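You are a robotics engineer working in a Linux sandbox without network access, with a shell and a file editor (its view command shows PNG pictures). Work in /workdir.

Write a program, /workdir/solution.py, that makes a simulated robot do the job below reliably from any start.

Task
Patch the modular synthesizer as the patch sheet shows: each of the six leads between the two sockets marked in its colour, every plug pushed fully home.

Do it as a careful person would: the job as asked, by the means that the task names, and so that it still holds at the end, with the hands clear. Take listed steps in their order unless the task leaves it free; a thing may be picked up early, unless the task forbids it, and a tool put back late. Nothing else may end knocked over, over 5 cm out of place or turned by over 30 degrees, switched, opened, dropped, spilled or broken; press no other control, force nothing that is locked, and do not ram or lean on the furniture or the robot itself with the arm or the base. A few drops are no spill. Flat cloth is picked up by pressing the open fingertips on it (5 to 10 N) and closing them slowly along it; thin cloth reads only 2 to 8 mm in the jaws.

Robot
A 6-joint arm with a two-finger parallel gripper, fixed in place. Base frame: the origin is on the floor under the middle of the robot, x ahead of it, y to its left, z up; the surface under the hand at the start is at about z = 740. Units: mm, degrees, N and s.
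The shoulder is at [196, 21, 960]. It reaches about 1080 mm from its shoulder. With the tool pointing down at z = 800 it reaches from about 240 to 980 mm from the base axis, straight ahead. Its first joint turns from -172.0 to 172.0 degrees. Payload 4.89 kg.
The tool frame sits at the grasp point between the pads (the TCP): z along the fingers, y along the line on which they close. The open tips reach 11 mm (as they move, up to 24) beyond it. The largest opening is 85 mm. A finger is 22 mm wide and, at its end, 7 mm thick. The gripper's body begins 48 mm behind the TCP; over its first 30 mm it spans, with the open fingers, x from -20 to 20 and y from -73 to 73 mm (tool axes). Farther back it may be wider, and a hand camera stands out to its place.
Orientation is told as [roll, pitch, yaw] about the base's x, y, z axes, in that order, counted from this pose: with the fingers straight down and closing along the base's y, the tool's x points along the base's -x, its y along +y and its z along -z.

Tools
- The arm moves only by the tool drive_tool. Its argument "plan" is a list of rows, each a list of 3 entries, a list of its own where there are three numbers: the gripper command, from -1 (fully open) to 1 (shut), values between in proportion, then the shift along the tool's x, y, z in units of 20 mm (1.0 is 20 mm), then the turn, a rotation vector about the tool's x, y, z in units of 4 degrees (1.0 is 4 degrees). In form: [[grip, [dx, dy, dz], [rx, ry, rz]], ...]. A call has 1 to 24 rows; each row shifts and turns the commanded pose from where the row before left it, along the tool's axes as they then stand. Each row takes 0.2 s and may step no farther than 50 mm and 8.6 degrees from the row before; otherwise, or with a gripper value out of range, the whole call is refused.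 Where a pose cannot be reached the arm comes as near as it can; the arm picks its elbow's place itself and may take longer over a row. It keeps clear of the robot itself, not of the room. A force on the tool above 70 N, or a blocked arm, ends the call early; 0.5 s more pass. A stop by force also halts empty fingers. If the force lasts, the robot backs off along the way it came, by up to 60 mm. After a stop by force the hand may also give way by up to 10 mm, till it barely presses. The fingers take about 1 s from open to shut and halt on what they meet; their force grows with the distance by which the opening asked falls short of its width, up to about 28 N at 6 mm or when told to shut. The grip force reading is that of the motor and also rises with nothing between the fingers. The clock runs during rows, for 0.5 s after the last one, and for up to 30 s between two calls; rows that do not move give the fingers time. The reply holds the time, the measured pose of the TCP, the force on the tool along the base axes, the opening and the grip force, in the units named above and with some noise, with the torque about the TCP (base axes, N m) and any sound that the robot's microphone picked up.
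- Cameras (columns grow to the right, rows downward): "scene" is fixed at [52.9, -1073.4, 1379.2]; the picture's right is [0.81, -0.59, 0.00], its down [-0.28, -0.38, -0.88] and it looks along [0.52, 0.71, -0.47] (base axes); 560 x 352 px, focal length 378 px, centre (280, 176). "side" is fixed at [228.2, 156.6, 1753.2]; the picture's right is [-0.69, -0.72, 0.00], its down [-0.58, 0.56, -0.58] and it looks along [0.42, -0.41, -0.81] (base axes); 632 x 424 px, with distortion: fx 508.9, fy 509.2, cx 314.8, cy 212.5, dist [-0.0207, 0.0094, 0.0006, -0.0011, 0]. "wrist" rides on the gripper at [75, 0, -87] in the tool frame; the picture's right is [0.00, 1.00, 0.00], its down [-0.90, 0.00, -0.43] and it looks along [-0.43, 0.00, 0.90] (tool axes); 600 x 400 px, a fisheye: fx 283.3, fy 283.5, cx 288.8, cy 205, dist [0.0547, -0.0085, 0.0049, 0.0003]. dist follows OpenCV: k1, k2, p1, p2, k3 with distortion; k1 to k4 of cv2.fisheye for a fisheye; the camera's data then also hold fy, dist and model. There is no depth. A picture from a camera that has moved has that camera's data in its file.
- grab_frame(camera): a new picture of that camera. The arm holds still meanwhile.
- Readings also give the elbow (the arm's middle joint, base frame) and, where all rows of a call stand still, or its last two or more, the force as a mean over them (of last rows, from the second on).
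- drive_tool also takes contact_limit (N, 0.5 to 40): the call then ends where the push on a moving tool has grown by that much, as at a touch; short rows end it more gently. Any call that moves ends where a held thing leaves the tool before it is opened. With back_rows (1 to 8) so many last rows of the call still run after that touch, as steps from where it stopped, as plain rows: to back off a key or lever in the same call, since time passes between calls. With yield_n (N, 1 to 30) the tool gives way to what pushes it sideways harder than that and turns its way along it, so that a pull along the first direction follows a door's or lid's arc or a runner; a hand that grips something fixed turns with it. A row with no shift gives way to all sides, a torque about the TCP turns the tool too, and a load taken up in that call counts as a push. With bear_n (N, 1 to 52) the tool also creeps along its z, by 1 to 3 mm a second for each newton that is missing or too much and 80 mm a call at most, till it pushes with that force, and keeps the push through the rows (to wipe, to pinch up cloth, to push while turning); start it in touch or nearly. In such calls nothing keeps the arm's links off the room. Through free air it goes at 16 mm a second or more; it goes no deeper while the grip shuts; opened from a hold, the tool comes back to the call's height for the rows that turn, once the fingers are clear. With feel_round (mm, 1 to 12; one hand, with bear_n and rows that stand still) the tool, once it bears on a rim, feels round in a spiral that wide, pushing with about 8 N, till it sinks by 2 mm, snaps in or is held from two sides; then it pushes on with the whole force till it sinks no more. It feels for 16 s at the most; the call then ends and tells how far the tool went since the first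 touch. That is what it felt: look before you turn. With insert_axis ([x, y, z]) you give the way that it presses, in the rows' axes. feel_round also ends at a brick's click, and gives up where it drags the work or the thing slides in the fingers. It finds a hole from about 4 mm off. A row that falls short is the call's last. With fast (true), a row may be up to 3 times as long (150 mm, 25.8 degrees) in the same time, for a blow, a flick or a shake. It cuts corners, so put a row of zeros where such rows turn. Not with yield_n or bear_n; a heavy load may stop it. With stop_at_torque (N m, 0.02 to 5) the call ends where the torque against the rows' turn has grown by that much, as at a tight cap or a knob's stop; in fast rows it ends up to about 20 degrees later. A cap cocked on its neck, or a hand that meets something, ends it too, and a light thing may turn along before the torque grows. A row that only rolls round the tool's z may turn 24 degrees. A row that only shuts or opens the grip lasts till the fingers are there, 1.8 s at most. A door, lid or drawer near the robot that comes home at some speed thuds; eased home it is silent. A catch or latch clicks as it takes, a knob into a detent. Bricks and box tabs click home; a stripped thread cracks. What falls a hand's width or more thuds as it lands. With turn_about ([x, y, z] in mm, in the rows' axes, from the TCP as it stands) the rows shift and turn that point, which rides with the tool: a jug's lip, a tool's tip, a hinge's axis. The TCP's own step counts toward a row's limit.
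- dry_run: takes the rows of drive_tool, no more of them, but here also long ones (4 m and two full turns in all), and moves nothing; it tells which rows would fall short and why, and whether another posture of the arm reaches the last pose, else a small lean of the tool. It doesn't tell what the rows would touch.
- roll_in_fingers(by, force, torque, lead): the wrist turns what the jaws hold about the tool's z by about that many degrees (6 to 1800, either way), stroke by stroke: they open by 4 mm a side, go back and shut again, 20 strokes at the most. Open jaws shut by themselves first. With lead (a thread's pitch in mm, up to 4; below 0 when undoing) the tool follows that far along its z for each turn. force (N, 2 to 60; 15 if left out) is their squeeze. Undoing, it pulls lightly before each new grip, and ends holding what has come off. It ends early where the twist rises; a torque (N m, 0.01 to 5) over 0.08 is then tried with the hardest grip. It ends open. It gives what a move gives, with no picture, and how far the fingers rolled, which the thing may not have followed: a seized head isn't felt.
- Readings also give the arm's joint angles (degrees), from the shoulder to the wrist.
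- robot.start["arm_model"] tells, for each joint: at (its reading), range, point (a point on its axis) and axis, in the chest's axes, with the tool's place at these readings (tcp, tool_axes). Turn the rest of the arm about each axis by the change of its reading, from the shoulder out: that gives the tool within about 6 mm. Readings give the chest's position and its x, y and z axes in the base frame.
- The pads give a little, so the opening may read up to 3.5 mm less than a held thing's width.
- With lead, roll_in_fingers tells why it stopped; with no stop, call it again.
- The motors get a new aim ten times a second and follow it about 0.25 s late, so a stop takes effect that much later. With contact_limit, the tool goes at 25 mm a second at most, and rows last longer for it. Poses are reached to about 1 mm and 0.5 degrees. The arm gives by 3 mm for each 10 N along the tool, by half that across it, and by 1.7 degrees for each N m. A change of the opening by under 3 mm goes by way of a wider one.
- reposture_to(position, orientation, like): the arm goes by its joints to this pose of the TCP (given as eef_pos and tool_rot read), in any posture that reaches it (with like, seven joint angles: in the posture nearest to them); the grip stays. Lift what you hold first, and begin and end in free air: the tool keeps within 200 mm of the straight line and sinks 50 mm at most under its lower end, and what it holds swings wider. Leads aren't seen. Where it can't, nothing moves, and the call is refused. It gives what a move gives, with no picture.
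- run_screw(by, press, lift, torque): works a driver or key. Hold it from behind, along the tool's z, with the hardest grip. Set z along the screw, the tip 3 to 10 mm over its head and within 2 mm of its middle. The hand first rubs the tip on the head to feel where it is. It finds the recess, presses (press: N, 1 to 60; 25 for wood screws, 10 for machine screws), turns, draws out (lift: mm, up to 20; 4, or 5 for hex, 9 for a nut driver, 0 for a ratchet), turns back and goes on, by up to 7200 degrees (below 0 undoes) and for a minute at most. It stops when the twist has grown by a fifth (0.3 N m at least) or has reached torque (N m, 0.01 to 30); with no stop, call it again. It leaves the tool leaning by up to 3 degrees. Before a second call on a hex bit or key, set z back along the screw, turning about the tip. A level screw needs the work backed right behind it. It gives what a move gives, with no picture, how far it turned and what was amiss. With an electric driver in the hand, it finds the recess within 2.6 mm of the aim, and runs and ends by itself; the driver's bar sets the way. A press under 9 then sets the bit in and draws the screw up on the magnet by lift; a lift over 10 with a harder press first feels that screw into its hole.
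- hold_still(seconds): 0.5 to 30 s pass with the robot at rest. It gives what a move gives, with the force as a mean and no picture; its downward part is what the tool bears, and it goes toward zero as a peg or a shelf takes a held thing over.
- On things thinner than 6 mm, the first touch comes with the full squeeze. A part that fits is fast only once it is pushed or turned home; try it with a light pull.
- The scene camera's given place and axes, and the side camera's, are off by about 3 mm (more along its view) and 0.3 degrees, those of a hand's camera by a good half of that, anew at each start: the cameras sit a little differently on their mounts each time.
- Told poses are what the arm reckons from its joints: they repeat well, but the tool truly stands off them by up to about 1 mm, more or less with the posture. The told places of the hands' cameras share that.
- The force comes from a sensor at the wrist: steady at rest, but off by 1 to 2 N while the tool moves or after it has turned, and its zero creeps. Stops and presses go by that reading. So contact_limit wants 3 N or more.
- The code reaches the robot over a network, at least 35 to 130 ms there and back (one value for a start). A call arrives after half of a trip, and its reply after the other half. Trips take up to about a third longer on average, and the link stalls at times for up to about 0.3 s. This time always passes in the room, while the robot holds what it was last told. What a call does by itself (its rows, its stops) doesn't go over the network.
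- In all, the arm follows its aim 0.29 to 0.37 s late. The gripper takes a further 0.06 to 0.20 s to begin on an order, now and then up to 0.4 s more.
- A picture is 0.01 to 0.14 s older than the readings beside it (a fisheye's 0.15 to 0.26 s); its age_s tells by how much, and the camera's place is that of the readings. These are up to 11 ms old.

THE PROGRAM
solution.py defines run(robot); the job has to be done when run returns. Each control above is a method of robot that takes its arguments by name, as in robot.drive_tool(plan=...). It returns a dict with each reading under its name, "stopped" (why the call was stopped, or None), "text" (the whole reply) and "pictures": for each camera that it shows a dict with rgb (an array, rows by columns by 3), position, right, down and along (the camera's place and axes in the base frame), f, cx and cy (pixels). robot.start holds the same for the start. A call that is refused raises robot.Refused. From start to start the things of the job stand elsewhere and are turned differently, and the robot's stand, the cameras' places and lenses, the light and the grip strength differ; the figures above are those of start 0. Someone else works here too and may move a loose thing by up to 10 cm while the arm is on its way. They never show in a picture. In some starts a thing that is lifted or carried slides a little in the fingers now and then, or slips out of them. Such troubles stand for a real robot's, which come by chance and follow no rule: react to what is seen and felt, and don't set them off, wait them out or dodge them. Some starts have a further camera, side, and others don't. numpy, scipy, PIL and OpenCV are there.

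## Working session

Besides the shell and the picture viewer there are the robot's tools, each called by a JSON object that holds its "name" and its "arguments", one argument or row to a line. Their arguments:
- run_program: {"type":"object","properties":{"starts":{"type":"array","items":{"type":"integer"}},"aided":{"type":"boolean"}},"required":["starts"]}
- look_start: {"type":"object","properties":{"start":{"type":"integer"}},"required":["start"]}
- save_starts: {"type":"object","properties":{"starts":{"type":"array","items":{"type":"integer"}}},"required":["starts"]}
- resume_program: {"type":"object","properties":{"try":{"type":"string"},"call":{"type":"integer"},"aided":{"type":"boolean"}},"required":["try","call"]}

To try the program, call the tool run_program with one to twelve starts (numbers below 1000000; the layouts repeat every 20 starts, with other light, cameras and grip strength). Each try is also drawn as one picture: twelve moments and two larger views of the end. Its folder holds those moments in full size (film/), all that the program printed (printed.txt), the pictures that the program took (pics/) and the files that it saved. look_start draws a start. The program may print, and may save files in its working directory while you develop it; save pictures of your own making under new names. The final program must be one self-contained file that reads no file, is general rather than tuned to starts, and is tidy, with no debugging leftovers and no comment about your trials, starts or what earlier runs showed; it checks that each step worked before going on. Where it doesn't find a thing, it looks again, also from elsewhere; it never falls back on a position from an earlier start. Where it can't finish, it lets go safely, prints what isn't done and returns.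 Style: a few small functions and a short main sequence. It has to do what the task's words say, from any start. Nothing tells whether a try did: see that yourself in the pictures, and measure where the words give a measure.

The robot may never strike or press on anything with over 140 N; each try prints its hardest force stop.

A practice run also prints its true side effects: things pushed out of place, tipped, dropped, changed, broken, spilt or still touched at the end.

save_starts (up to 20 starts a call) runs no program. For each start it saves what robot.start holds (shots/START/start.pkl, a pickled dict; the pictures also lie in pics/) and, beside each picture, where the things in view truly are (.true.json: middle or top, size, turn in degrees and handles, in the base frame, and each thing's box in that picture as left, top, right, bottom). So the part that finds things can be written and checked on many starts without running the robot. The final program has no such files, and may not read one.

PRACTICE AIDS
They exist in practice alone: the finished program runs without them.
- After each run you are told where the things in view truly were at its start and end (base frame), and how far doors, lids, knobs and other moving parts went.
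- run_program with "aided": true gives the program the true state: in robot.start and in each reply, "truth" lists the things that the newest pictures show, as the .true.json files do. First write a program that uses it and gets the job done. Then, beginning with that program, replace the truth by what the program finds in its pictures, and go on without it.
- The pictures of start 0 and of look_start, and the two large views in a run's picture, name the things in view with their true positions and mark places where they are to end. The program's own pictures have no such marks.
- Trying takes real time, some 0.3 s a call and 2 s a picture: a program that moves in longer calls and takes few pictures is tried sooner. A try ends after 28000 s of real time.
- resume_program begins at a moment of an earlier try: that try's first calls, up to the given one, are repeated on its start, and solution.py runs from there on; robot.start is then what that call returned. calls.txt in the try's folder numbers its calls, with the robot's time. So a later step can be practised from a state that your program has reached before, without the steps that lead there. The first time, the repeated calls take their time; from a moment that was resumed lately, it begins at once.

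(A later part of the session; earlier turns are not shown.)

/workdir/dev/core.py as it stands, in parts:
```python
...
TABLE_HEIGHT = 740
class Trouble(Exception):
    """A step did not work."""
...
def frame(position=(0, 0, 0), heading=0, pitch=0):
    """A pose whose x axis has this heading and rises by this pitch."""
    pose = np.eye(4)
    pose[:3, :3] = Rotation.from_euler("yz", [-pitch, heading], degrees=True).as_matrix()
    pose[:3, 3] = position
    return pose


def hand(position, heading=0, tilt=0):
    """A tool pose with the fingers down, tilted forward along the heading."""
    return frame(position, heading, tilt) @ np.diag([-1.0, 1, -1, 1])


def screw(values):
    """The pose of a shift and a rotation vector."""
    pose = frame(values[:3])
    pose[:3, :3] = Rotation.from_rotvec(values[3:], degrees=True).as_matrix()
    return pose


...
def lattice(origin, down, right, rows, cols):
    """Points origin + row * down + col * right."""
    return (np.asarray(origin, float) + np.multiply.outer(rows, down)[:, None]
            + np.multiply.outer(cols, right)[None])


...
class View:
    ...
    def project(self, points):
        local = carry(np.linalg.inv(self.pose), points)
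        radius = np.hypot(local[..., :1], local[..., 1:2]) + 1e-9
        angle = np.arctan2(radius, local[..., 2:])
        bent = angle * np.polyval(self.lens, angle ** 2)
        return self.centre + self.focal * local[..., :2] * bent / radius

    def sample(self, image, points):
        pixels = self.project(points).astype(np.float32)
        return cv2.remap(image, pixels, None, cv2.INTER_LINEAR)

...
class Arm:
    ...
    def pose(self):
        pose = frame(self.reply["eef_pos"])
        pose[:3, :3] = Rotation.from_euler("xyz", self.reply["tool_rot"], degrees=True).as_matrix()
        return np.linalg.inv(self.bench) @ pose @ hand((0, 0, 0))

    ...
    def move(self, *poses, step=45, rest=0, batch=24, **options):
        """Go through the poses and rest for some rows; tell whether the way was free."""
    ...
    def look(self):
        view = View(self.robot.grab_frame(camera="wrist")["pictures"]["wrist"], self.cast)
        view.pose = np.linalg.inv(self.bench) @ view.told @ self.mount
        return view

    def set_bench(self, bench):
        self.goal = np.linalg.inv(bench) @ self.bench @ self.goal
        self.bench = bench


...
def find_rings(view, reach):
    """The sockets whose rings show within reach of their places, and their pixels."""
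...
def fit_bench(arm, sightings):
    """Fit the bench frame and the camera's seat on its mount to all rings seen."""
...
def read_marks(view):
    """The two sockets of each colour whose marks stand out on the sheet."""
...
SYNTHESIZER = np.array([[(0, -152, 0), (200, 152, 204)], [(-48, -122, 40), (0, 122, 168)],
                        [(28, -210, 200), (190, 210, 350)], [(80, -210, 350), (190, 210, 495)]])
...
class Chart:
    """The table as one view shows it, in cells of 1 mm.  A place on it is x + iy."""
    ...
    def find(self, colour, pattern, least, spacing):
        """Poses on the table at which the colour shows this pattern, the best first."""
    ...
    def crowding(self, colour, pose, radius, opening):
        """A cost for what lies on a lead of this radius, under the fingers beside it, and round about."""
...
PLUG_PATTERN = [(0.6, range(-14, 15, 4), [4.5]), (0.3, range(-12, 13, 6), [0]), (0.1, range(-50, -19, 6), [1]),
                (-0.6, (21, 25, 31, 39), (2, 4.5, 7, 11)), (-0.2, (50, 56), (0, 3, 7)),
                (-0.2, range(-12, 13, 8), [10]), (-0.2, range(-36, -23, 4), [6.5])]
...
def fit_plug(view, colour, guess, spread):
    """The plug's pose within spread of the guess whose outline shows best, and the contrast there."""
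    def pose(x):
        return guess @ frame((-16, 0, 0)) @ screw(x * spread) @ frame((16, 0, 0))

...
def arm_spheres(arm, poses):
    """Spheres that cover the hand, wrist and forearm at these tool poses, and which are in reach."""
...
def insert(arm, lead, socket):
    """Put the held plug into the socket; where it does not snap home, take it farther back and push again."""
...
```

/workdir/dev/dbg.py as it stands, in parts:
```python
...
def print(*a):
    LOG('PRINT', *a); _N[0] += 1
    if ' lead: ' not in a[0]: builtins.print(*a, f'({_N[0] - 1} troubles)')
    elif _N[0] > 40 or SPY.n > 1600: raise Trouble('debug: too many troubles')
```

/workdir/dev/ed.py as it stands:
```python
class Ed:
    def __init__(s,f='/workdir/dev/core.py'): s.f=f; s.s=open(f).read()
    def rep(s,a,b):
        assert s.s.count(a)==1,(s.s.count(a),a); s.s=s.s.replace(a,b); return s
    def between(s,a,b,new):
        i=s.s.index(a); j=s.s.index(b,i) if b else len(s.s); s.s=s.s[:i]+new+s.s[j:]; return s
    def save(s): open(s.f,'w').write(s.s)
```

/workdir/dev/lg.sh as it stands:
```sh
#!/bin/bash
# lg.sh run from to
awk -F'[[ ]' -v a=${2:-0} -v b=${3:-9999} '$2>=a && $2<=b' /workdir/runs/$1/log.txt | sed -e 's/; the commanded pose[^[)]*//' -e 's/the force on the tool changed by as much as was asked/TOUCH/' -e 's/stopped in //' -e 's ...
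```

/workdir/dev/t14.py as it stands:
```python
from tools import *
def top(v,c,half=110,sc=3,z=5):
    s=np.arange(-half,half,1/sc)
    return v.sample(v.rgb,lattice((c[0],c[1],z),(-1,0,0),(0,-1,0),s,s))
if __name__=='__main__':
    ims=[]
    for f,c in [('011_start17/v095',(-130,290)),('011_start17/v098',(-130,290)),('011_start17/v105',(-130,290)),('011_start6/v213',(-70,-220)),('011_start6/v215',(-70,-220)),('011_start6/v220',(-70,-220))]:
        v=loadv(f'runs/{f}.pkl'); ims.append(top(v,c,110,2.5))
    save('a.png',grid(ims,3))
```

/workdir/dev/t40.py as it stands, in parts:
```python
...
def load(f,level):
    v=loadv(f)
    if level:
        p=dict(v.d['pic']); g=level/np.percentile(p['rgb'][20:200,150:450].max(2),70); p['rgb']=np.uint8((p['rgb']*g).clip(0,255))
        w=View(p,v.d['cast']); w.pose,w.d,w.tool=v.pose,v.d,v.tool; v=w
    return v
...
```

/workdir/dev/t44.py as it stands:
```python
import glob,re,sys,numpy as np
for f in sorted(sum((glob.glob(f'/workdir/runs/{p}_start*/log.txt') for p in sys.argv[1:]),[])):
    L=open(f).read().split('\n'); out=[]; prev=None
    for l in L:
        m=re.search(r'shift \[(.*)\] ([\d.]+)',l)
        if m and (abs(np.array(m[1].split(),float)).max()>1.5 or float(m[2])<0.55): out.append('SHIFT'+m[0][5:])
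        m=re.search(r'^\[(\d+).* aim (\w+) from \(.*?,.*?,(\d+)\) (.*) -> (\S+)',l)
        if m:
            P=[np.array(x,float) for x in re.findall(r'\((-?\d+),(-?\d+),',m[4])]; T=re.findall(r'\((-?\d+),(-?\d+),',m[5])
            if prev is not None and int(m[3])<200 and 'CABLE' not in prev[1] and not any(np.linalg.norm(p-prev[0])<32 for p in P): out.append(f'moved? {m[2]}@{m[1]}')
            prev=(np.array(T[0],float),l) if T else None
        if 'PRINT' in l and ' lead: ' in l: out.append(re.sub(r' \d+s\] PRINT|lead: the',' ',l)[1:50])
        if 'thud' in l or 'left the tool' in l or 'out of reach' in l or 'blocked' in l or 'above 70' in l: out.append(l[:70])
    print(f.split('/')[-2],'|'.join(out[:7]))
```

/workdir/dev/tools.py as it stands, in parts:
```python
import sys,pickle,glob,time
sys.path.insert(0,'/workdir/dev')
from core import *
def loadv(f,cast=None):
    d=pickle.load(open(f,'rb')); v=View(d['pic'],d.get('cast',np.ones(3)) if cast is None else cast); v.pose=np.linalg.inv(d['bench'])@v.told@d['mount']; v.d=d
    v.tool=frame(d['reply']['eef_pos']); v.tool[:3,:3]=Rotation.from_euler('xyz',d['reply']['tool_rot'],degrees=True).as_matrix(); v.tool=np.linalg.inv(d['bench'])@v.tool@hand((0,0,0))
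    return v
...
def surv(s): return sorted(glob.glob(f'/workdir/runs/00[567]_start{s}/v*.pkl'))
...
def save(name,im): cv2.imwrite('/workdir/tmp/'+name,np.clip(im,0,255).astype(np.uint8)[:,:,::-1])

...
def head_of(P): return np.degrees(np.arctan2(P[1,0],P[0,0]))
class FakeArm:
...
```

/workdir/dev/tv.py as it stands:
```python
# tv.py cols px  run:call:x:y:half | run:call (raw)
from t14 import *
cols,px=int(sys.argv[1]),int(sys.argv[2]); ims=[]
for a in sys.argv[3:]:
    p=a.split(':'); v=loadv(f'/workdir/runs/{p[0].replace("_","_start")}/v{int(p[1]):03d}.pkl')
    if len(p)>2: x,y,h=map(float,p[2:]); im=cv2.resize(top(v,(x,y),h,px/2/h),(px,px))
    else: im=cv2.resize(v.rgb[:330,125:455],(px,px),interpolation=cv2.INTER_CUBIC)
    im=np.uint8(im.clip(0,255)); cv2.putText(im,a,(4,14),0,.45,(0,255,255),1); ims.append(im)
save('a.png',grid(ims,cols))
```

```bash
cd /workdir; python3 - <<'E'
import pickle,glob,cv2,numpy as np
ims=[]
for s in (303,305):
  for n in (2,12):
    f=f'/workdir/runs/028_start{s}/v{n:03d}.pkl'; d=pickle.load(open(f,'rb'))
    im=np.array(d['pic']['rgb']).copy(); print(n,np.median(im,(0,1)),d['cast'].round(2)); cv2.putText(im,f[-12:],(4,14),0,.5,(255,0,0),1); ims.append(im)
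g=np.vstack([np.hstack(ims[i:i+2]) for i in range(0,4,2)])
cv2.imwrite('/workdir/tmp/a.png',g[...,::-1])
import sys; sys.path.insert(0,'dev')
from tools import *
for s in (303,305):
  for n in (12,14,16): print(read_marks(loadv(f'/workdir/runs/028_start{s}/v{n:03d}.pkl')))
E
python3 dev/t44.py 028 | grep '  '
```

```text
2 [199. 190. 165.] [1. 1. 1.]
12 [219. 206. 185.] [1.04 1.05 0.91]
2 [161. 155. 136.] [1. 1. 1.]
12 [165. 159. 144.] [1.02 1.04 0.94]
{'orange': {8, 11}, 'yellow': {5, 6}, 'green': {1, 2}}
{'orange': {8, 11}, 'yellow': {5, 6}, 'green': {1, 2}}
{'orange': {8, 11}, 'yellow': {5, 6}, 'green': {1, 2}}
{'orange': {8, 11}, 'yellow': {5, 6}, 'green': {1, 2}}
{'orange': {8, 11}, 'yellow': {5, 6}, 'green': {1, 2}}
{'orange': {8, 11}, 'yellow': {5, 6}, 'green': {1, 2}}
028_start308 412  red   fingers missed the lead|426  red   fingers missed the lead
```

View /workdir/tmp/a.png

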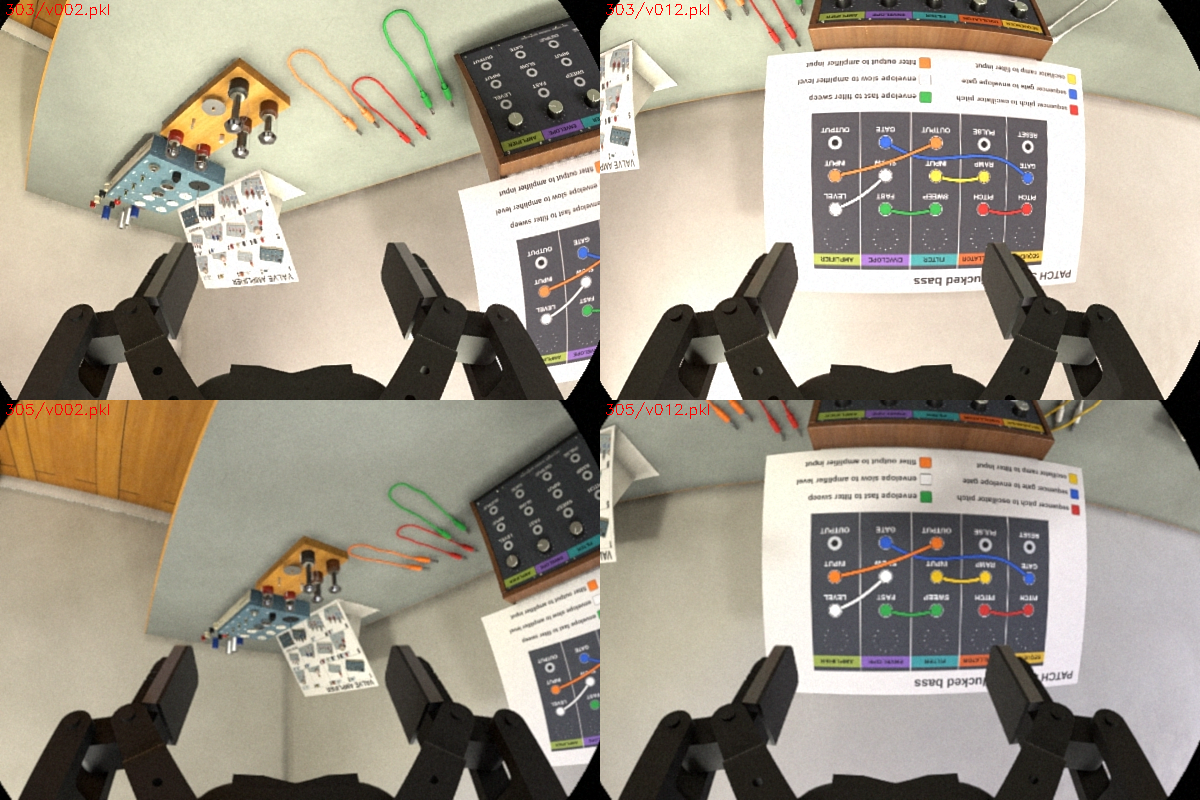

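```bash
cd /workdir && python3 - <<'E'
import sys; sys.path.insert(0,'dev')
from ed import Ed
e=Ed()
e.between('def look_round','''    for pose in (hand((-90, 0, 260), 0, 8)''','''def sight_panel(arm, *way):
    """Go this way and look; return the panel's likely pose and the rings that bear it out."""
    arm.move(*way, rest=3)
    view = arm.look()
    bench = guess_panel(view)
    view.pose = np.linalg.inv(bench) @ view.told
    return bench, find_rings(view)


def find_panel(arm):
    """Look round over the table till a part of the panel shows, then face it to see all five columns."""
    def bearing():
        return np.degrees(np.arctan2(arm.goal[1, 3], arm.goal[0, 3]))

    for end in sorted(range(-60, 41, 20), key=lambda end: abs(end - bearing())):
        arc = [frame(heading=angle) @ hand((500, 0, 1130)) for angle in np.linspace(bearing(), end, 4)]
        bench, rings = sight_panel(arm, *arc, frame(heading=end) @ hand((500, 0, 1080), 0, 42))
        if len(rings.sockets) >= 9:
            bench, rings = sight_panel(arm, bench @ hand((-130, 0, 280), 0, 38))
            if len(rings.sockets) >= 13:
                return bench, rings
    raise Trouble("the synthesizer's panel was not found")


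def locate_panel(arm):
    """Find the panel, measure it from several sides, and take the camera's colour cast from the table."""
    bench, *sightings = find_panel(arm)
    arm.set_bench(bench)
    fit_bench(arm, sightings)
''')
e.rep('''        view = arm.look()
        sightings.append((view, *find_rings(view, 10)))
''','''        sightings.append(find_rings(arm.look()))
''').rep("view = sightings[1][0]","view = sightings[1].view")
e.rep("def guess_panel(view, table):","""Rings = namedtuple("Rings", "view sockets pixels")


def guess_panel(view):""")
e.rep('''    eye = view.pose[:3, 3]
    columns = sum(view.sample(spots, lattice((*eye[:2], table + z), (1, 0, 0), (0, 1, 0), steps, steps))
''','''    eye = view.pose[:2, 3]
    columns = sum(view.sample(spots, lattice((*eye, TABLE_HEIGHT + z), (1, 0, 0), (0, 1, 0), steps, steps))
''').rep("frame((*eye[:2] + steps[cells[score.argmax()]], table), heading)","frame((*eye + steps[cells[score.argmax()]], TABLE_HEIGHT), heading)")
e.rep("def find_rings(view, reach):","def find_rings(view, reach=10):")
e.rep("return np.reshape(sockets, (-1, 3)), view.project(np.reshape(places, (-1, 3)))","return Rings(view, np.reshape(sockets, (-1, 3)), view.project(np.reshape(places, (-1, 3))))")
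e.save()
E
cat > dev/t51.py <<'E'
from tools import *
# clearance of the opening moves for every saved start pose, against the layout's true bench
import core
worst=[]
for f in glob.glob('/workdir/shots/*/start.pkl'):
    s=int(f.split('/')[-2]); v=loadv(surv(s%20)[-2]); arm=FakeArm(s,v); st=pickle.load(open(f,'rb')); Bi=np.linalg.inv(arm.bench)
    P=frame(st['eef_pos']); P[:3,:3]=Rotation.from_euler('xyz',st['tool_rot'],degrees=True).as_matrix(); P=P@hand((0,0,0))
    b=np.degrees(np.arctan2(P[1,3],P[0,3])); bb=np.degrees(np.arctan2(arm.bench[1,3],arm.bench[0,3])); m=[]
    for end in range(-60,41,20):
        if abs(end-bb)>50: continue
        W=[P]+[frame(heading=a)@hand((500,0,1130)) for a in np.linspace(b,end,4)]+[frame(heading=end)@hand((500,0,1080),0,42),arm.bench@hand((-130,0,280),0,38)]
        Q=[]
        for A,C in zip(W,W[1:]):
            c=np.linalg.inv(A)@C; r=Rotation.from_matrix(c[:3,:3]).as_rotvec(degrees=True)
            Q+=[Bi@A@screw(np.r_[c[:3,3],r]*t) for t in np.linspace(0,1,8)]
        sp,ok=arm_spheres(arm,np.array(Q)); ce,ra=sp[...,:3],sp[...,3]
        m.append(((np.min([np.linalg.norm(ce-ce.clip(l,h),axis=-1) for l,h in SYNTHESIZER],0)-ra).min().round(),s,end,bool(ok[-1])))
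    worst.append(min(m))
print(sorted(worst)[:6],[w for w in worst if not w[3]])
E
python3 dev/t51.py; dev/lg.sh 028_start308 385 445 | grep -v 'shift\|push'
```

```text
[(np.float64(78.0), 250, -60, True), (np.float64(89.0), 9, -60, True), (np.float64(93.0), 210, -60, True), (np.float64(115.0), 0, -60, True), (np.float64(115.0), 1, -40, True), (np.float64(115.0), 2, -40, True)] []
[388] landing 110
[394] held red tip [-0.0,-0.1,0.4] pitch -0.1 contrast 0.44 open 12.9 
[406] aim red from (-120,269,319) (-206,236,120)0.99 (-158,64,-144)0.75 -> (-199,224,120) c2
[409] aim red from (-199,224,161) (-210,240,120)0.99 -> (-203,228,120) c2
[411]     [] row 5: TOUCH[0.4,-0.1,-0.2] [-201.0,224.0,36.0]
[412] took 0.0 10.3 -0.3
[412] PRINT red lead: the fingers missed the lead
[420] aim red from (-119,270,320) (-180,222,120)1.00 -> (-173,210,120) c2
[423] aim red from (-174,210,162) (-182,224,120)1.00 -> (-175,212,120) c2
[425]     [] row 5: TOUCH[0.3,-0.3,1.4] [-172.0,209.0,38.0]
[426] took 0.0 11.8 2.4
[426] PRINT red lead: the fingers missed the lead
[434] aim red from (-119,269,321) (-156,214,116)1.00 -> (-150,202,116) c2
[437] aim red from (-150,202,161) (-158,216,116)1.00 -> (-152,204,116) c2
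[440] took 12.9 -0.6 1.1
```

```bash
cd /workdir && ls runs/028_start308/v4*.pkl | tr '\n' ' ' | sed 's/runs.028_start308.//g'; python3 dev/tv.py 3 380 028_308:405 028_308:408 028_308:422 028_308:408:-210:240:50 028_308:422:-182:224:50 028_308:436:-158:216:50; python3 - <<'E'
import sys; sys.path.insert(0,'/workdir/dev')
from tools import *
for n in (405,408,419,422,433,436):
    v=loadv(f'/workdir/runs/028_start308/v{n}.pkl'); F=Chart(v,v.tool).find('red',PLUG_PATTERN,0.73,15)[0]
    P,c=fit_plug(v,'red',F@frame((13,0,6.5)),(12,4,0,0,0,8)); print(n,P[:3,3].round(1),round(head_of(P),1),round(c,2))
E
```

```text
v402.pkl v405.pkl v408.pkl v416.pkl v419.pkl v422.pkl v430.pkl v433.pkl v436.pkl v450.pkl v458.pkl v460.pkl v462.pkl v464.pkl 405 [-214.1  249.7    6.5] 119.6 1.26
408 [-215.5  249.4    6.5] 119.4 0.67
419 [-187.6  234.8    6.5] 120.8 1.25
422 [-188.5  235.2    6.5] 120.2 0.66
433 [-162.4  227.4    6.5] 115.4 1.26
436 [-163.4  227.9    6.5] 114.9 0.67
```

View /workdir/tmp/a.png

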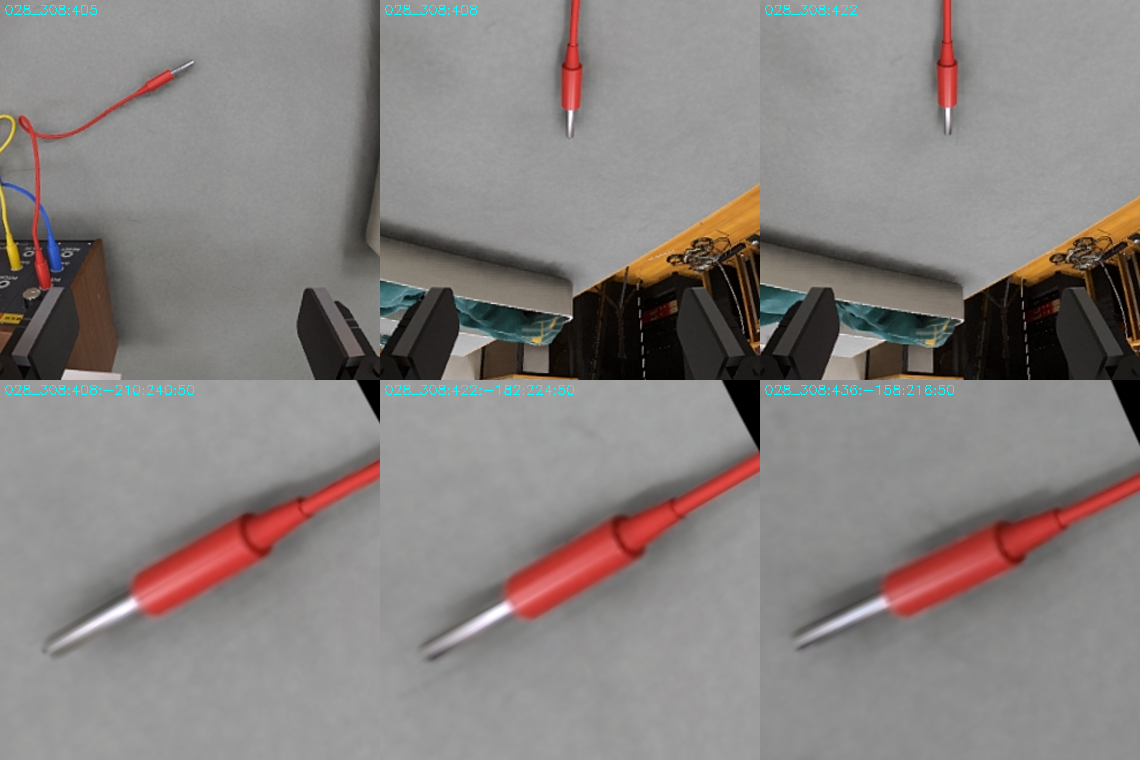

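```bash
cd /workdir && python3 - <<'E'
import sys; sys.path.insert(0,'dev')
from ed import Ed
e=Ed()
e.rep('''    """Holds on a plug with which it can be plugged in."""
    for skew in (0, 10, -10, 20, -20):
        turned, opening = middle @ frame((0, 0, 6.5), skew), 18 + abs(skew) / 2
''','''    """Holds on a plug with which it can be plugged in; the fingers open wide if it lies alone."""
    alone = chart.crowding(colour, middle, 6.5, 40) < 1.5
    for skew in (0, 10, -10, 20, -20):
        turned, opening = middle @ frame((0, 0, 6.5), skew), 30 if alone else 18 + abs(skew) / 2
''')
e.save()
E
cat dev/core.py dev/dbg.py > solution.py; python3 -c "import solution"; rm -f log.txt; cp dev/core.py dev/core_v8.py
```

```text
(no output)
```

{"name": "run_program", "arguments": {
  "starts": [303,305,312,313,314,315,316,318,319,320,321,322],
  "aided": false
}}

```text
start 303: the program ran to its end; ended at 990 s after 431 calls; force stops 0; side effects: none; picture: runs/029_start303/film.png
truly, at the start (base frame, mm): red patch lead middle [694.0, -357.0, 743.0]; red plug middle [815.0, -319.0, 746.0], turned -82.0 degrees; red plug middle [820.0, -358.0, 746.0], turned -82.0 degrees; blue patch lead middle [539.0, 158.0, 743.0]; blue plug middle [666.0, 162.0, 746.0], turned -97.0 degrees; blue plug middle [661.0, 122.0, 746.0], turned -97.0 degrees; yellow patch lead middle [466.0, 245.0, 743.0]; yellow plug middle [591.0, 263.0, 746.0], turned -91.0 degrees; yellow plug middle [590.0, 223.0, 746.0], turned -91.0 degrees; green patch lead middle [606.0, -265.0, 743.0]; green plug middle [730.0, -243.0, 746.0], turned -89.0 degrees; green plug middle [731.0, -283.0, 746.0], turned -89.0 degrees; white patch lead middle [714.0, 272.0, 743.0];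 white plug middle [831.0, 224.0, 746.0], turned -121.0 degrees; white plug middle [810.0, 190.0, 746.0], turned -121.0 degrees; orange patch lead middle [585.0, -417.0, 743.0]
truly, at the end (base frame, mm): red patch lead middle [549.0, -14.0, 832.0]; red plug middle [644.0, -5.0, 862.0], turned -91.0 degrees; red plug middle [645.0, 51.0, 862.0], turned 88.0 degrees; blue patch lead middle [544.0, -24.0, 779.0]; blue plug middle [640.0, -116.0, 788.0], turned -92.0 degrees; blue plug middle [645.0, 51.0, 825.0], turned -91.0 degrees; yellow patch lead middle [533.0, -29.0, 792.0]; yellow plug middle [644.0, -5.0, 825.0], turned -92.0 degrees; yellow plug middle [642.0, -61.0, 825.0], turned 88.0 degrees; green patch lead middle [548.0, -71.0, 814.0]; green plug middle [642.0, -61.0, 862.0], turned 88.0 degrees; green plug middle [640.0, -117.0, 862.0], turned -92.0 degrees; white patch lead middle [528.0, -157.0, 819.0]; white plug middle [640.0, -117.0, 825.0], turned 88.0 degrees; white plug middle [638.0, -173.0, 862.0], turned 88.0 degrees; orange patch lead middle [546.0, -104.0, 781.0]
All six leads are patched. (0 troubles)

start 305: the program ran to its end; ended at 1159 s after 508 calls; force stops 0; side effects: none; picture: runs/029_start305/film.png
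truly, at the start (base frame, mm): red patch lead middle [691.0, -590.0, 743.0]; red plug middle [809.0, -545.0, 746.0], turned -78.0 degrees; red plug middle [818.0, -584.0, 746.0], turned -78.0 degrees; blue patch lead middle [570.0, -137.0, 745.0]; blue plug middle [693.0, -113.0, 746.0], turned 104.0 degrees; blue plug middle [691.0, -149.0, 748.0], turned 80.0 degrees; yellow patch lead middle [703.0, -18.0, 749.0]; yellow plug middle [823.0, -54.0, 746.0], turned -115.0 degrees; yellow plug middle [807.0, -91.0, 746.0], turned -115.0 degrees; green patch lead middle [588.0, -532.0, 743.0]; green plug middle [713.0, -513.0, 746.0], turned -90.0 degrees; green plug middle [713.0, -552.0, 746.0], turned -90.0 degrees; white patch lead middle [609.0, -49.0, 743.0]; white plug middle [722.0, 9.0, 746.0], turned -73.0 degrees; white plug middle [732.0, -30.0, 746.0], turned -72.0 degrees; orange patch lead middle [648.0, -702.0, 743.0]
truly, at the end (base frame, mm): red patch lead middle [531.0, -238.0, 820.0]; red plug middle [640.0, -257.0, 862.0], turned -87.0 degrees; red plug middle [637.0, -201.0, 862.0], turned -87.0 degrees; blue patch lead middle [549.0, -286.0, 780.0]; blue plug middle [645.0, -369.0, 788.0], turned 92.0 degrees; blue plug middle [637.0, -202.0, 825.0], turned -86.0 degrees; yellow patch lead middle [530.0, -298.0, 786.0]; yellow plug middle [642.0, -313.0, 825.0], turned 93.0 degrees; yellow plug middle [640.0, -257.0, 825.0], turned 93.0 degrees; green patch lead middle [559.0, -354.0, 810.0]; green plug middle [645.0, -369.0, 862.0], turned -92.0 degrees; green plug middle [643.0, -313.0, 862.0], turned 93.0 degrees; white patch lead middle [544.0, -409.0, 804.0]; white plug middle [645.0, -369.0, 825.0], turned 93.0 degrees; white plug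 middle [648.0, -425.0, 862.0], turned -87.0 degrees; orange patch lead middle [544.0, -384.0, 778.0]
All six leads are patched. (1 troubles)

start 312: the program ran to its end; ended at 979 s after 454 calls; force stops 0; side effects: none; picture: runs/029_start312/film.png
truly, at the start (base frame, mm): red patch lead middle [664.0, -384.0, 743.0]; red plug middle [788.0, -361.0, 746.0], turned -89.0 degrees; red plug middle [789.0, -401.0, 746.0], turned -89.0 degrees; blue patch lead middle [664.0, 93.0, 743.0]; blue plug middle [789.0, 115.0, 746.0], turned -89.0 degrees; blue plug middle [790.0, 74.0, 746.0], turned -89.0 degrees; yellow patch lead middle [622.0, 249.0, 743.0]; yellow plug middle [738.0, 300.0, 746.0], turned -75.0 degrees; yellow plug middle [748.0, 262.0, 746.0], turned -75.0 degrees; green patch lead middle [552.0, -265.0, 743.0]; green plug middle [666.0, -212.0, 746.0], turned -74.0 degrees; green plug middle [677.0, -250.0, 746.0], turned -74.0 degrees; white patch lead middle [821.0, 171.0, 743.0]; white plug middle [939.0, 126.0, 746.0], turned -120.0 degrees; white plug middle [919.0, 91.0, 746.0], turned -120.0 degrees; orange patch lead middle [708.0, -487.0, 743.0]
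truly, at the end (base frame, mm): red patch lead middle [653.0, -23.0, 814.0]; red plug middle [754.0, 10.0, 862.0], turned -93.0 degrees; red plug middle [750.0, -46.0, 862.0], turned 86.0 degrees; blue patch lead middle [658.0, -69.0, 784.0]; blue plug middle [754.0, 10.0, 825.0], turned -93.0 degrees; blue plug middle [744.0, -158.0, 788.0], turned 87.0 degrees; yellow patch lead middle [640.0, -67.0, 786.0]; yellow plug middle [747.0, -102.0, 825.0], turned -94.0 degrees; yellow plug middle [750.0, -46.0, 825.0], turned -93.0 degrees; green patch lead middle [649.0, -114.0, 817.0]; green plug middle [747.0, -102.0, 862.0], turned 86.0 degrees; green plug middle [744.0, -158.0, 862.0], turned -94.0 degrees; white patch lead middle [642.0, -218.0, 827.0]; white plug middle [740.0, -214.0, 862.0], turned -94.0 degrees; white plug middle [743.0, -158.0, 825.0], turned -93.0 degrees; orange patch lead middle [660.0, -179.0, 790.0]
All six leads are patched. (2 troubles)

start 313: the program ran to its end; ended at 1006 s after 450 calls; force stops 0; side effects: none; picture: runs/029_start313/film.png
truly, at the start (base frame, mm): red patch lead middle [290.0, -748.0, 743.0]; red plug middle [386.0, -829.0, 746.0], turned -139.0 degrees; red plug middle [356.0, -855.0, 746.0], turned -139.0 degrees; blue patch lead middle [610.0, -427.0, 743.0]; blue plug middle [714.0, -499.0, 746.0], turned -131.0 degrees; blue plug middle [689.0, -525.0, 746.0], turned -133.0 degrees; yellow patch lead middle [697.0, -212.0, 743.0]; yellow plug middle [786.0, -301.0, 746.0], turned -144.0 degrees; yellow plug middle [753.0, -325.0, 746.0], turned -144.0 degrees; green patch lead middle [326.0, -693.0, 743.0]; green plug middle [428.0, -767.0, 746.0], turned -135.0 degrees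; green plug middle [400.0, -795.0, 746.0], turned -135.0 degrees; white patch lead middle [725.0, -446.0, 743.0]; white plug middle [841.0, -500.0, 746.0], turned -124.0 degrees; white plug middle [815.0, -530.0, 746.0], turned -121.0 degrees; orange patch lead middle [255.0, -908.0, 743.0]
truly, at the end (base frame, mm): red patch lead middle [469.0, -445.0, 815.0]; red plug middle [567.0, -488.0, 862.0], turned -136.0 degrees; red plug middle [527.0, -528.0, 862.0], turned 45.0 degrees; blue patch lead middle [446.0, -477.0, 777.0]; blue plug middle [447.0, -606.0, 788.0], turned -136.0 degrees; blue plug middle [567.0, -488.0, 825.0], turned -135.0 degrees; yellow patch lead middle [431.0, -470.0, 786.0]; yellow plug middle [487.0, -566.0, 825.0], turned -136.0 degrees; yellow plug middle [527.0, -528.0, 825.0], turned -136.0 degrees; green patch lead middle [405.0, -507.0, 818.0]; green plug middle [487.0, -567.0, 862.0], turned 44.0 degrees; green plug middle [447.0, -606.0, 862.0], turned -136.0 degrees; white patch lead middle [332.0, -575.0, 822.0]; white plug middle [407.0, -645.0, 862.0], turned -136.0 degrees; white plug middle [447.0, -606.0, 825.0], turned 44.0 degrees; orange patch lead middle [369.0, -536.0, 777.0]
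All six leads are patched. (0 troubles)

start 314: the program ran to its end; ended at 909 s after 421 calls; force stops 0; side effects: none; picture: runs/029_start314/film.png
truly, at the start (base frame, mm): red patch lead middle [544.0, 541.0, 745.0]; red plug middle [507.0, 658.0, 746.0], turned 5.0 degrees; red plug middle [558.0, 672.0, 747.0], turned -3.0 degrees; blue patch lead middle [52.0, 442.0, 743.0]; blue plug middle [51.0, 569.0, 747.0], turned -8.0 degrees; blue plug middle [91.0, 563.0, 746.0], turned -8.0 degrees; yellow patch lead middle [50.0, 661.0, 743.0]; yellow plug middle [30.0, 785.0, 746.0], turned 0.0 degrees; yellow plug middle [70.0, 785.0, 746.0], turned 0.0 degrees; green patch lead middle [467.0, 430.0, 743.0]; green plug middle [426.0, 550.0, 746.0], turned 10.0 degrees; green plug middle [466.0, 557.0, 746.0], turned 10.0 degrees; white patch lead middle [6.0, 581.0, 743.0]; white plug middle [-49.0, 692.0, 746.0], turned 21.0 degrees; white plug middle [-12.0, 707.0, 746.0], turned 21.0 degrees; orange patch lead middle [576.0, 596.0, 744.0]
truly, at the end (base frame, mm): red patch lead middle [177.0, 537.0, 809.0]; red plug middle [140.0, 629.0, 862.0], turned 180.0 degrees; red plug middle [196.0, 629.0, 862.0], turned 0.0 degrees; blue patch lead middle [218.0, 533.0, 777.0]; blue plug middle [308.0, 628.0, 788.0], turned -1.0 degrees; blue plug middle [140.0, 629.0, 825.0], turned 0.0 degrees; yellow patch lead middle [277.0, 545.0, 807.0]; yellow plug middle [252.0, 628.0, 825.0], turned -1.0 degrees; yellow plug middle [196.0, 629.0, 825.0], turned 180.0 degrees; green patch lead middle [276.0, 521.0, 822.0]; green plug middle [308.0, 628.0, 862.0], turned -1.0 degrees; green plug middle [252.0, 628.0, 862.0], turned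 0.0 degrees; white patch lead middle [353.0, 519.0, 816.0]; white plug middle [308.0, 628.0, 825.0], turned 0.0 degrees; white plug middle [364.0, 627.0, 862.0], turned 179.0 degrees; orange patch lead middle [318.0, 524.0, 781.0]
All six leads are patched. (0 troubles)

start 315: the program ran to its end; ended at 829 s after 381 calls; force stops 0; side effects: none; picture: runs/029_start315/film.png
truly, at the start (base frame, mm): red patch lead middle [584.0, -488.0, 743.0]; red plug middle [709.0, -469.0, 746.0], turned -90.0 degrees; red plug middle [709.0, -509.0, 746.0], turned -90.0 degrees; blue patch lead middle [510.0, -13.0, 743.0]; blue plug middle [635.0, 5.0, 747.0], turned -91.0 degrees; blue plug middle [634.0, -35.0, 746.0], turned -90.0 degrees; yellow patch lead middle [715.0, 77.0, 743.0]; yellow plug middle [816.0, 151.0, 746.0], turned -60.0 degrees; yellow plug middle [836.0, 116.0, 746.0], turned -60.0 degrees; green patch lead middle [478.0, -345.0, 743.0]; green plug middle [597.0, -387.0, 746.0], turned -119.0 degrees; green plug middle [578.0, -422.0, 746.0], turned -119.0 degrees; white patch lead middle [624.0, 23.0, 743.0]; white plug middle [740.0, 42.0, 746.0], turned -75.0 degrees; white plug middle [750.0, 4.0, 746.0], turned -75.0 degrees; orange patch lead middle [586.0, -603.0, 743.0]
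truly, at the end (base frame, mm): red patch lead middle [558.0, -145.0, 814.0]; red plug middle [656.0, -106.0, 862.0], turned -88.0 degrees; red plug middle [658.0, -162.0, 862.0], turned 91.0 degrees; blue patch lead middle [563.0, -186.0, 777.0]; blue plug middle [660.0, -273.0, 788.0], turned -89.0 degrees; blue plug middle [656.0, -106.0, 825.0], turned -88.0 degrees; yellow patch lead middle [549.0, -199.0, 792.0]; yellow plug middle [657.0, -162.0, 825.0], turned -88.0 degrees; yellow plug middle [659.0, -217.0, 825.0], turned 91.0 degrees; green patch lead middle [553.0, -243.0, 821.0]; green plug middle [660.0, -273.0, 862.0], turned -89.0 degrees; green plug middle [659.0, -218.0, 862.0], turned -88.0 degrees; white patch lead middle [553.0, -301.0, 814.0]; white plug middle [661.0, -329.0, 862.0], turned -89.0 degrees; white plug middle [660.0, -274.0, 825.0], turned -88.0 degrees; orange patch lead middle [556.0, -285.0, 777.0]
All six leads are patched. (0 troubles)

start 316: the program ran to its end; ended at 926 s after 424 calls; force stops 0; side effects: none; picture: runs/029_start316/film.png
truly, at the start (base frame, mm): red patch lead middle [679.0, -530.0, 743.0]; red plug middle [805.0, -521.0, 746.0], turned -95.0 degrees; red plug middle [802.0, -561.0, 746.0], turned -95.0 degrees; blue patch lead middle [566.0, -106.0, 743.0]; blue plug middle [691.0, -89.0, 746.0], turned -91.0 degrees; blue plug middle [690.0, -129.0, 746.0], turned -91.0 degrees; yellow patch lead middle [719.0, -3.0, 743.0]; yellow plug middle [816.0, 64.0, 746.0], turned -50.0 degrees; yellow plug middle [842.0, 34.0, 746.0], turned -50.0 degrees; green patch lead middle [550.0, -518.0, 744.0]; green plug middle [673.0, -488.0, 746.0], turned -85.0 degrees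; green plug middle [676.0, -528.0, 747.0], turned -86.0 degrees; white patch lead middle [683.0, -59.0, 743.0]; white plug middle [804.0, -24.0, 746.0], turned -81.0 degrees; white plug middle [810.0, -63.0, 746.0], turned -81.0 degrees; orange patch lead middle [478.0, -659.0, 743.0]
truly, at the end (base frame, mm): red patch lead middle [534.0, -223.0, 821.0]; red plug middle [641.0, -250.0, 862.0], turned -91.0 degrees; red plug middle [642.0, -194.0, 862.0], turned -91.0 degrees; blue patch lead middle [550.0, -276.0, 785.0]; blue plug middle [642.0, -194.0, 825.0], turned -91.0 degrees; blue plug middle [639.0, -362.0, 788.0], turned 89.0 degrees; yellow patch lead middle [533.0, -270.0, 789.0]; yellow plug middle [640.0, -306.0, 825.0], turned -91.0 degrees; yellow plug middle [641.0, -250.0, 825.0], turned -91.0 degrees; green patch lead middle [543.0, -321.0, 816.0]; green plug middle [640.0, -306.0, 862.0], turned 89.0 degrees; green plug middle [639.0, -362.0, 862.0], turned -91.0 degrees; white patch lead middle [536.0, -392.0, 803.0]; white plug middle [639.0, -362.0, 825.0], turned 89.0 degrees; white plug middle [638.0, -418.0, 862.0], turned -91.0 degrees; orange patch lead middle [538.0, -371.0, 786.0]
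All six leads are patched. (0 troubles)

start 318: the program ran to its end; ended at 940 s after 415 calls; force stops 0; side effects: none; picture: runs/029_start318/film.png
truly, at the start (base frame, mm): red patch lead middle [166.0, -636.0, 743.0]; red plug middle [267.0, -712.0, 746.0], turned -136.0 degrees; red plug middle [238.0, -740.0, 746.0], turned -136.0 degrees; blue patch lead middle [556.0, -445.0, 743.0]; blue plug middle [662.0, -513.0, 746.0], turned -132.0 degrees; blue plug middle [636.0, -543.0, 746.0], turned -132.0 degrees; yellow patch lead middle [726.0, -252.0, 744.0]; yellow plug middle [784.0, -362.0, 746.0], turned -162.0 degrees; yellow plug middle [746.0, -378.0, 747.0], turned -164.0 degrees; green patch lead middle [265.0, -801.0, 743.0]; green plug middle [384.0, -842.0, 746.0], turned -118.0 degrees; green plug middle [366.0, -878.0, 746.0], turned -118.0 degrees; white patch lead middle [736.0, -366.0, 743.0]; white plug middle [788.0, -481.0, 746.0], turned -165.0 degrees; white plug middle [749.0, -491.0, 746.0], turned -165.0 degrees; orange patch lead middle [124.0, -809.0, 743.0]
truly, at the end (base frame, mm): red patch lead middle [400.0, -458.0, 815.0]; red plug middle [496.0, -501.0, 862.0], turned -134.0 degrees; red plug middle [457.0, -542.0, 862.0], turned 46.0 degrees; blue patch lead middle [381.0, -507.0, 778.0]; blue plug middle [380.0, -622.0, 788.0], turned 46.0 degrees; blue plug middle [495.0, -501.0, 825.0], turned 47.0 degrees; yellow patch lead middle [362.0, -485.0, 786.0]; yellow plug middle [418.0, -582.0, 825.0], turned -134.0 degrees; yellow plug middle [457.0, -542.0, 825.0], turned -134.0 degrees; green patch lead middle [321.0, -530.0, 821.0]; green plug middle [380.0, -622.0, 862.0],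 turned -134.0 degrees; green plug middle [418.0, -582.0, 862.0], turned -134.0 degrees; white patch lead middle [269.0, -588.0, 814.0]; white plug middle [379.0, -622.0, 825.0], turned -134.0 degrees; white plug middle [341.0, -663.0, 862.0], turned 46.0 degrees; orange patch lead middle [297.0, -558.0, 783.0]
All six leads are patched. (0 troubles)

start 319: the program ran to its end; ended at 848 s after 386 calls; force stops 0; side effects: none; picture: runs/029_start319/film.png
truly, at the start (base frame, mm): red patch lead middle [299.0, -797.0, 743.0]; red plug middle [410.0, -856.0, 746.0], turned -127.0 degrees; red plug middle [386.0, -888.0, 746.0], turned -127.0 degrees; blue patch lead middle [645.0, -454.0, 743.0]; blue plug middle [750.0, -525.0, 746.0], turned -133.0 degrees; blue plug middle [723.0, -554.0, 746.0], turned -133.0 degrees; yellow patch lead middle [773.0, -291.0, 743.0]; yellow plug middle [845.0, -395.0, 746.0], turned -154.0 degrees; yellow plug middle [808.0, -412.0, 746.0], turned -154.0 degrees; green patch lead middle [325.0, -693.0, 743.0]; green plug middle [428.0, -767.0, 746.0], turned -135.0 degrees; green plug middle [399.0, -796.0, 746.0], turned -135.0 degrees; white patch lead middle [681.0, -372.0, 743.0]; white plug middle [779.0, -451.0, 746.0], turned -138.0 degrees; white plug middle [749.0, -478.0, 746.0], turned -138.0 degrees; orange patch lead middle [178.0, -773.0, 743.0]
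truly, at the end (base frame, mm): red patch lead middle [535.0, -499.0, 815.0]; red plug middle [627.0, -550.0, 862.0], turned -137.0 degrees; red plug middle [585.0, -587.0, 862.0], turned 43.0 degrees; blue patch lead middle [505.0, -542.0, 782.0]; blue plug middle [627.0, -550.0, 825.0], turned -137.0 degrees; blue plug middle [504.0, -665.0, 788.0], turned -137.0 degrees; yellow patch lead middle [495.0, -521.0, 792.0]; yellow plug middle [545.0, -626.0, 825.0], turned -137.0 degrees; yellow plug middle [586.0, -588.0, 825.0], turned -137.0 degrees; green patch lead middle [466.0, -566.0, 817.0]; green plug middle [545.0, -626.0, 862.0], turned 43.0 degrees; green plug middle [505.0, -665.0, 862.0], turned -137.0 degrees; white patch lead middle [409.0, -616.0, 803.0]; white plug middle [504.0, -665.0, 825.0], turned 43.0 degrees; white plug middle [464.0, -703.0, 862.0], turned -137.0 degrees; orange patch lead middle [427.0, -597.0, 784.0]
All six leads are patched. (0 troubles)

start 320: the program ran to its end; ended at 1030 s after 455 calls; force stops 0; side effects: none; picture: runs/029_start320/film.png
truly, at the start (base frame, mm): red patch lead middle [684.0, -678.0, 743.0]; red plug middle [769.0, -584.0, 746.0], turned -51.0 degrees; red plug middle [794.0, -615.0, 746.0], turned -51.0 degrees; blue patch lead middle [565.0, -109.0, 743.0]; blue plug middle [690.0, -90.0, 746.0], turned -90.0 degrees; blue plug middle [690.0, -130.0, 746.0], turned -90.0 degrees; yellow patch lead middle [718.0, -30.0, 747.0]; yellow plug middle [832.0, 22.0, 746.0], turned -75.0 degrees; yellow plug middle [843.0, -17.0, 746.0], turned -75.0 degrees; green patch lead middle [548.0, -524.0, 743.0]; green plug middle [669.0, -492.0, 746.0], turned -84.0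 degrees; green plug middle [674.0, -531.0, 746.0], turned -84.0 degrees; white patch lead middle [540.0, -3.0, 743.0]; white plug middle [666.0, -2.0, 746.0], turned -98.0 degrees; white plug middle [660.0, -41.0, 746.0], turned -98.0 degrees; orange patch lead middle [515.0, -708.0, 743.0]
truly, at the end (base frame, mm): red patch lead middle [516.0, -255.0, 815.0]; red plug middle [611.0, -204.0, 862.0], turned -86.0 degrees; blue patch lead middle [526.0, -294.0, 785.0]; blue plug middle [611.0, -204.0, 825.0], turned -86.0 degrees; blue plug middle [622.0, -371.0, 788.0], turned 94.0 degrees; yellow patch lead middle [511.0, -280.0, 793.0]; yellow plug middle [615.0, -260.0, 825.0], turned 94.0 degrees; yellow plug middle [618.0, -315.0, 825.0], turned 94.0 degrees; green patch lead middle [516.0, -379.0, 832.0]; green plug middle [618.0, -315.0, 862.0], turned -86.0 degrees; green plug middle [622.0, -371.0, 862.0], turned -86.0 degrees; white patch lead middle [526.0, -400.0, 804.0]; white plug middle [622.0, -371.0, 825.0], turned 94.0 degrees; white plug middle [626.0, -427.0, 862.0], turned -87.0 degrees; orange patch lead middle [505.0, -375.0, 788.0]; orange plug middle [626.0, -427.0, 825.0], turned -86.0 degrees
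All six leads are patched. (0 troubles)

start 321: the program ran to its end; ended at 1085 s after 463 calls; force stops 0; side effects: none; picture: runs/029_start321/film.png
truly, at the start (base frame, mm): red patch lead middle [878.0, -373.0, 743.0]; red plug middle [990.0, -315.0, 746.0], turned -71.0 degrees; red plug middle [1003.0, -352.0, 746.0], turned -71.0 degrees; blue patch lead middle [798.0, 98.0, 743.0]; blue plug middle [924.0, 117.0, 746.0], turned -91.0 degrees; yellow patch lead middle [656.0, 245.0, 743.0]; yellow plug middle [779.0, 274.0, 746.0], turned -86.0 degrees; yellow plug middle [782.0, 234.0, 746.0], turned -86.0 degrees; green patch lead middle [729.0, -336.0, 743.0]; green plug middle [850.0, -300.0, 746.0], turned -82.0 degrees; green plug middle [855.0, -340.0, 746.0], turned -82.0 degrees; white patch lead middle [917.0, 137.0, 743.0]; white plug middle [1022.0, 175.0, 746.0], turned -58.0 degrees; white plug middle [1043.0, 142.0, 746.0], turned -58.0 degrees; orange patch lead middle [763.0, -456.0, 743.0]; orange plug middle [889.0, -460.0, 746.0], turned -101.0 degrees
truly, at the end (base frame, mm): red patch lead middle [692.0, -73.0, 830.0]; red plug middle [784.0, -56.0, 862.0], turned -87.0 degrees; red plug middle [781.0, 0.0, 862.0], turned 93.0 degrees; blue patch lead middle [690.0, -82.0, 781.0]; blue plug middle [781.0, 0.0, 825.0], turned 93.0 degrees; blue plug middle [789.0, -167.0, 788.0], turned 92.0 degrees; yellow patch lead middle [676.0, -89.0, 787.0]; yellow plug middle [786.0, -112.0, 825.0], turned -88.0 degrees; yellow plug middle [784.0, -56.0, 825.0], turned -87.0 degrees; green patch lead middle [689.0, -143.0, 816.0]; green plug middle [786.0, -112.0, 862.0], turned 93.0 degrees; green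 plug middle [789.0, -168.0, 862.0], turned -87.0 degrees; white patch lead middle [673.0, -192.0, 827.0]; white plug middle [792.0, -224.0, 862.0], turned -87.0 degrees; white plug middle [789.0, -168.0, 825.0], turned -86.0 degrees; orange patch lead middle [686.0, -181.0, 776.0]
All six leads are patched. (0 troubles)

start 322: the program ran to its end; ended at 943 s after 409 calls; force stops 0; side effects: none; picture: runs/029_start322/film.png
truly, at the start (base frame, mm): red patch lead middle [542.0, -341.0, 743.0]; red plug middle [666.0, -321.0, 746.0], turned -90.0 degrees; red plug middle [667.0, -361.0, 746.0], turned -90.0 degrees; blue patch lead middle [565.0, 140.0, 743.0]; blue plug middle [690.0, 160.0, 746.0], turned -90.0 degrees; blue plug middle [690.0, 120.0, 746.0], turned -90.0 degrees; yellow patch lead middle [655.0, 314.0, 743.0]; yellow plug middle [778.0, 342.0, 746.0], turned -86.0 degrees; yellow plug middle [781.0, 302.0, 746.0], turned -86.0 degrees; green patch lead middle [710.0, -303.0, 743.0]; green plug middle [818.0, -272.0, 746.0], turned -63.0 degrees; green plug middle [837.0, -308.0, 746.0], turned -63.0 degrees; white patch lead middle [675.0, 208.0, 743.0]; white plug middle [795.0, 249.0, 746.0], turned -80.0 degrees; white plug middle [801.0, 210.0, 746.0], turned -80.0 degrees; orange patch lead middle [666.0, -526.0, 743.0]
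truly, at the end (base frame, mm): red patch lead middle [527.0, 14.0, 815.0]; red plug middle [624.0, 56.0, 862.0], turned -89.0 degrees; red plug middle [625.0, 0.0, 862.0], turned 91.0 degrees; blue patch lead middle [535.0, -29.0, 784.0]; blue plug middle [624.0, 56.0, 825.0], turned -89.0 degrees; blue plug middle [628.0, -112.0, 788.0], turned 91.0 degrees; yellow patch lead middle [521.0, -48.0, 791.0]; yellow plug middle [625.0, 0.0, 825.0], turned -89.0 degrees; yellow plug middle [626.0, -56.0, 825.0], turned 91.0 degrees; green patch lead middle [525.0, -70.0, 822.0]; green plug middle [628.0, -112.0, 862.0], turned -89.0 degrees; green plug middle [626.0, -56.0, 862.0], turned -88.0 degrees; white patch lead middle [523.0, -171.0, 820.0]; white plug middle [629.0, -168.0, 862.0], turned -89.0 degrees; white plug middle [627.0, -112.0, 825.0], turned -89.0 degrees; orange patch lead middle [523.0, -122.0, 778.0]
All six leads are patched. (0 troubles)
```

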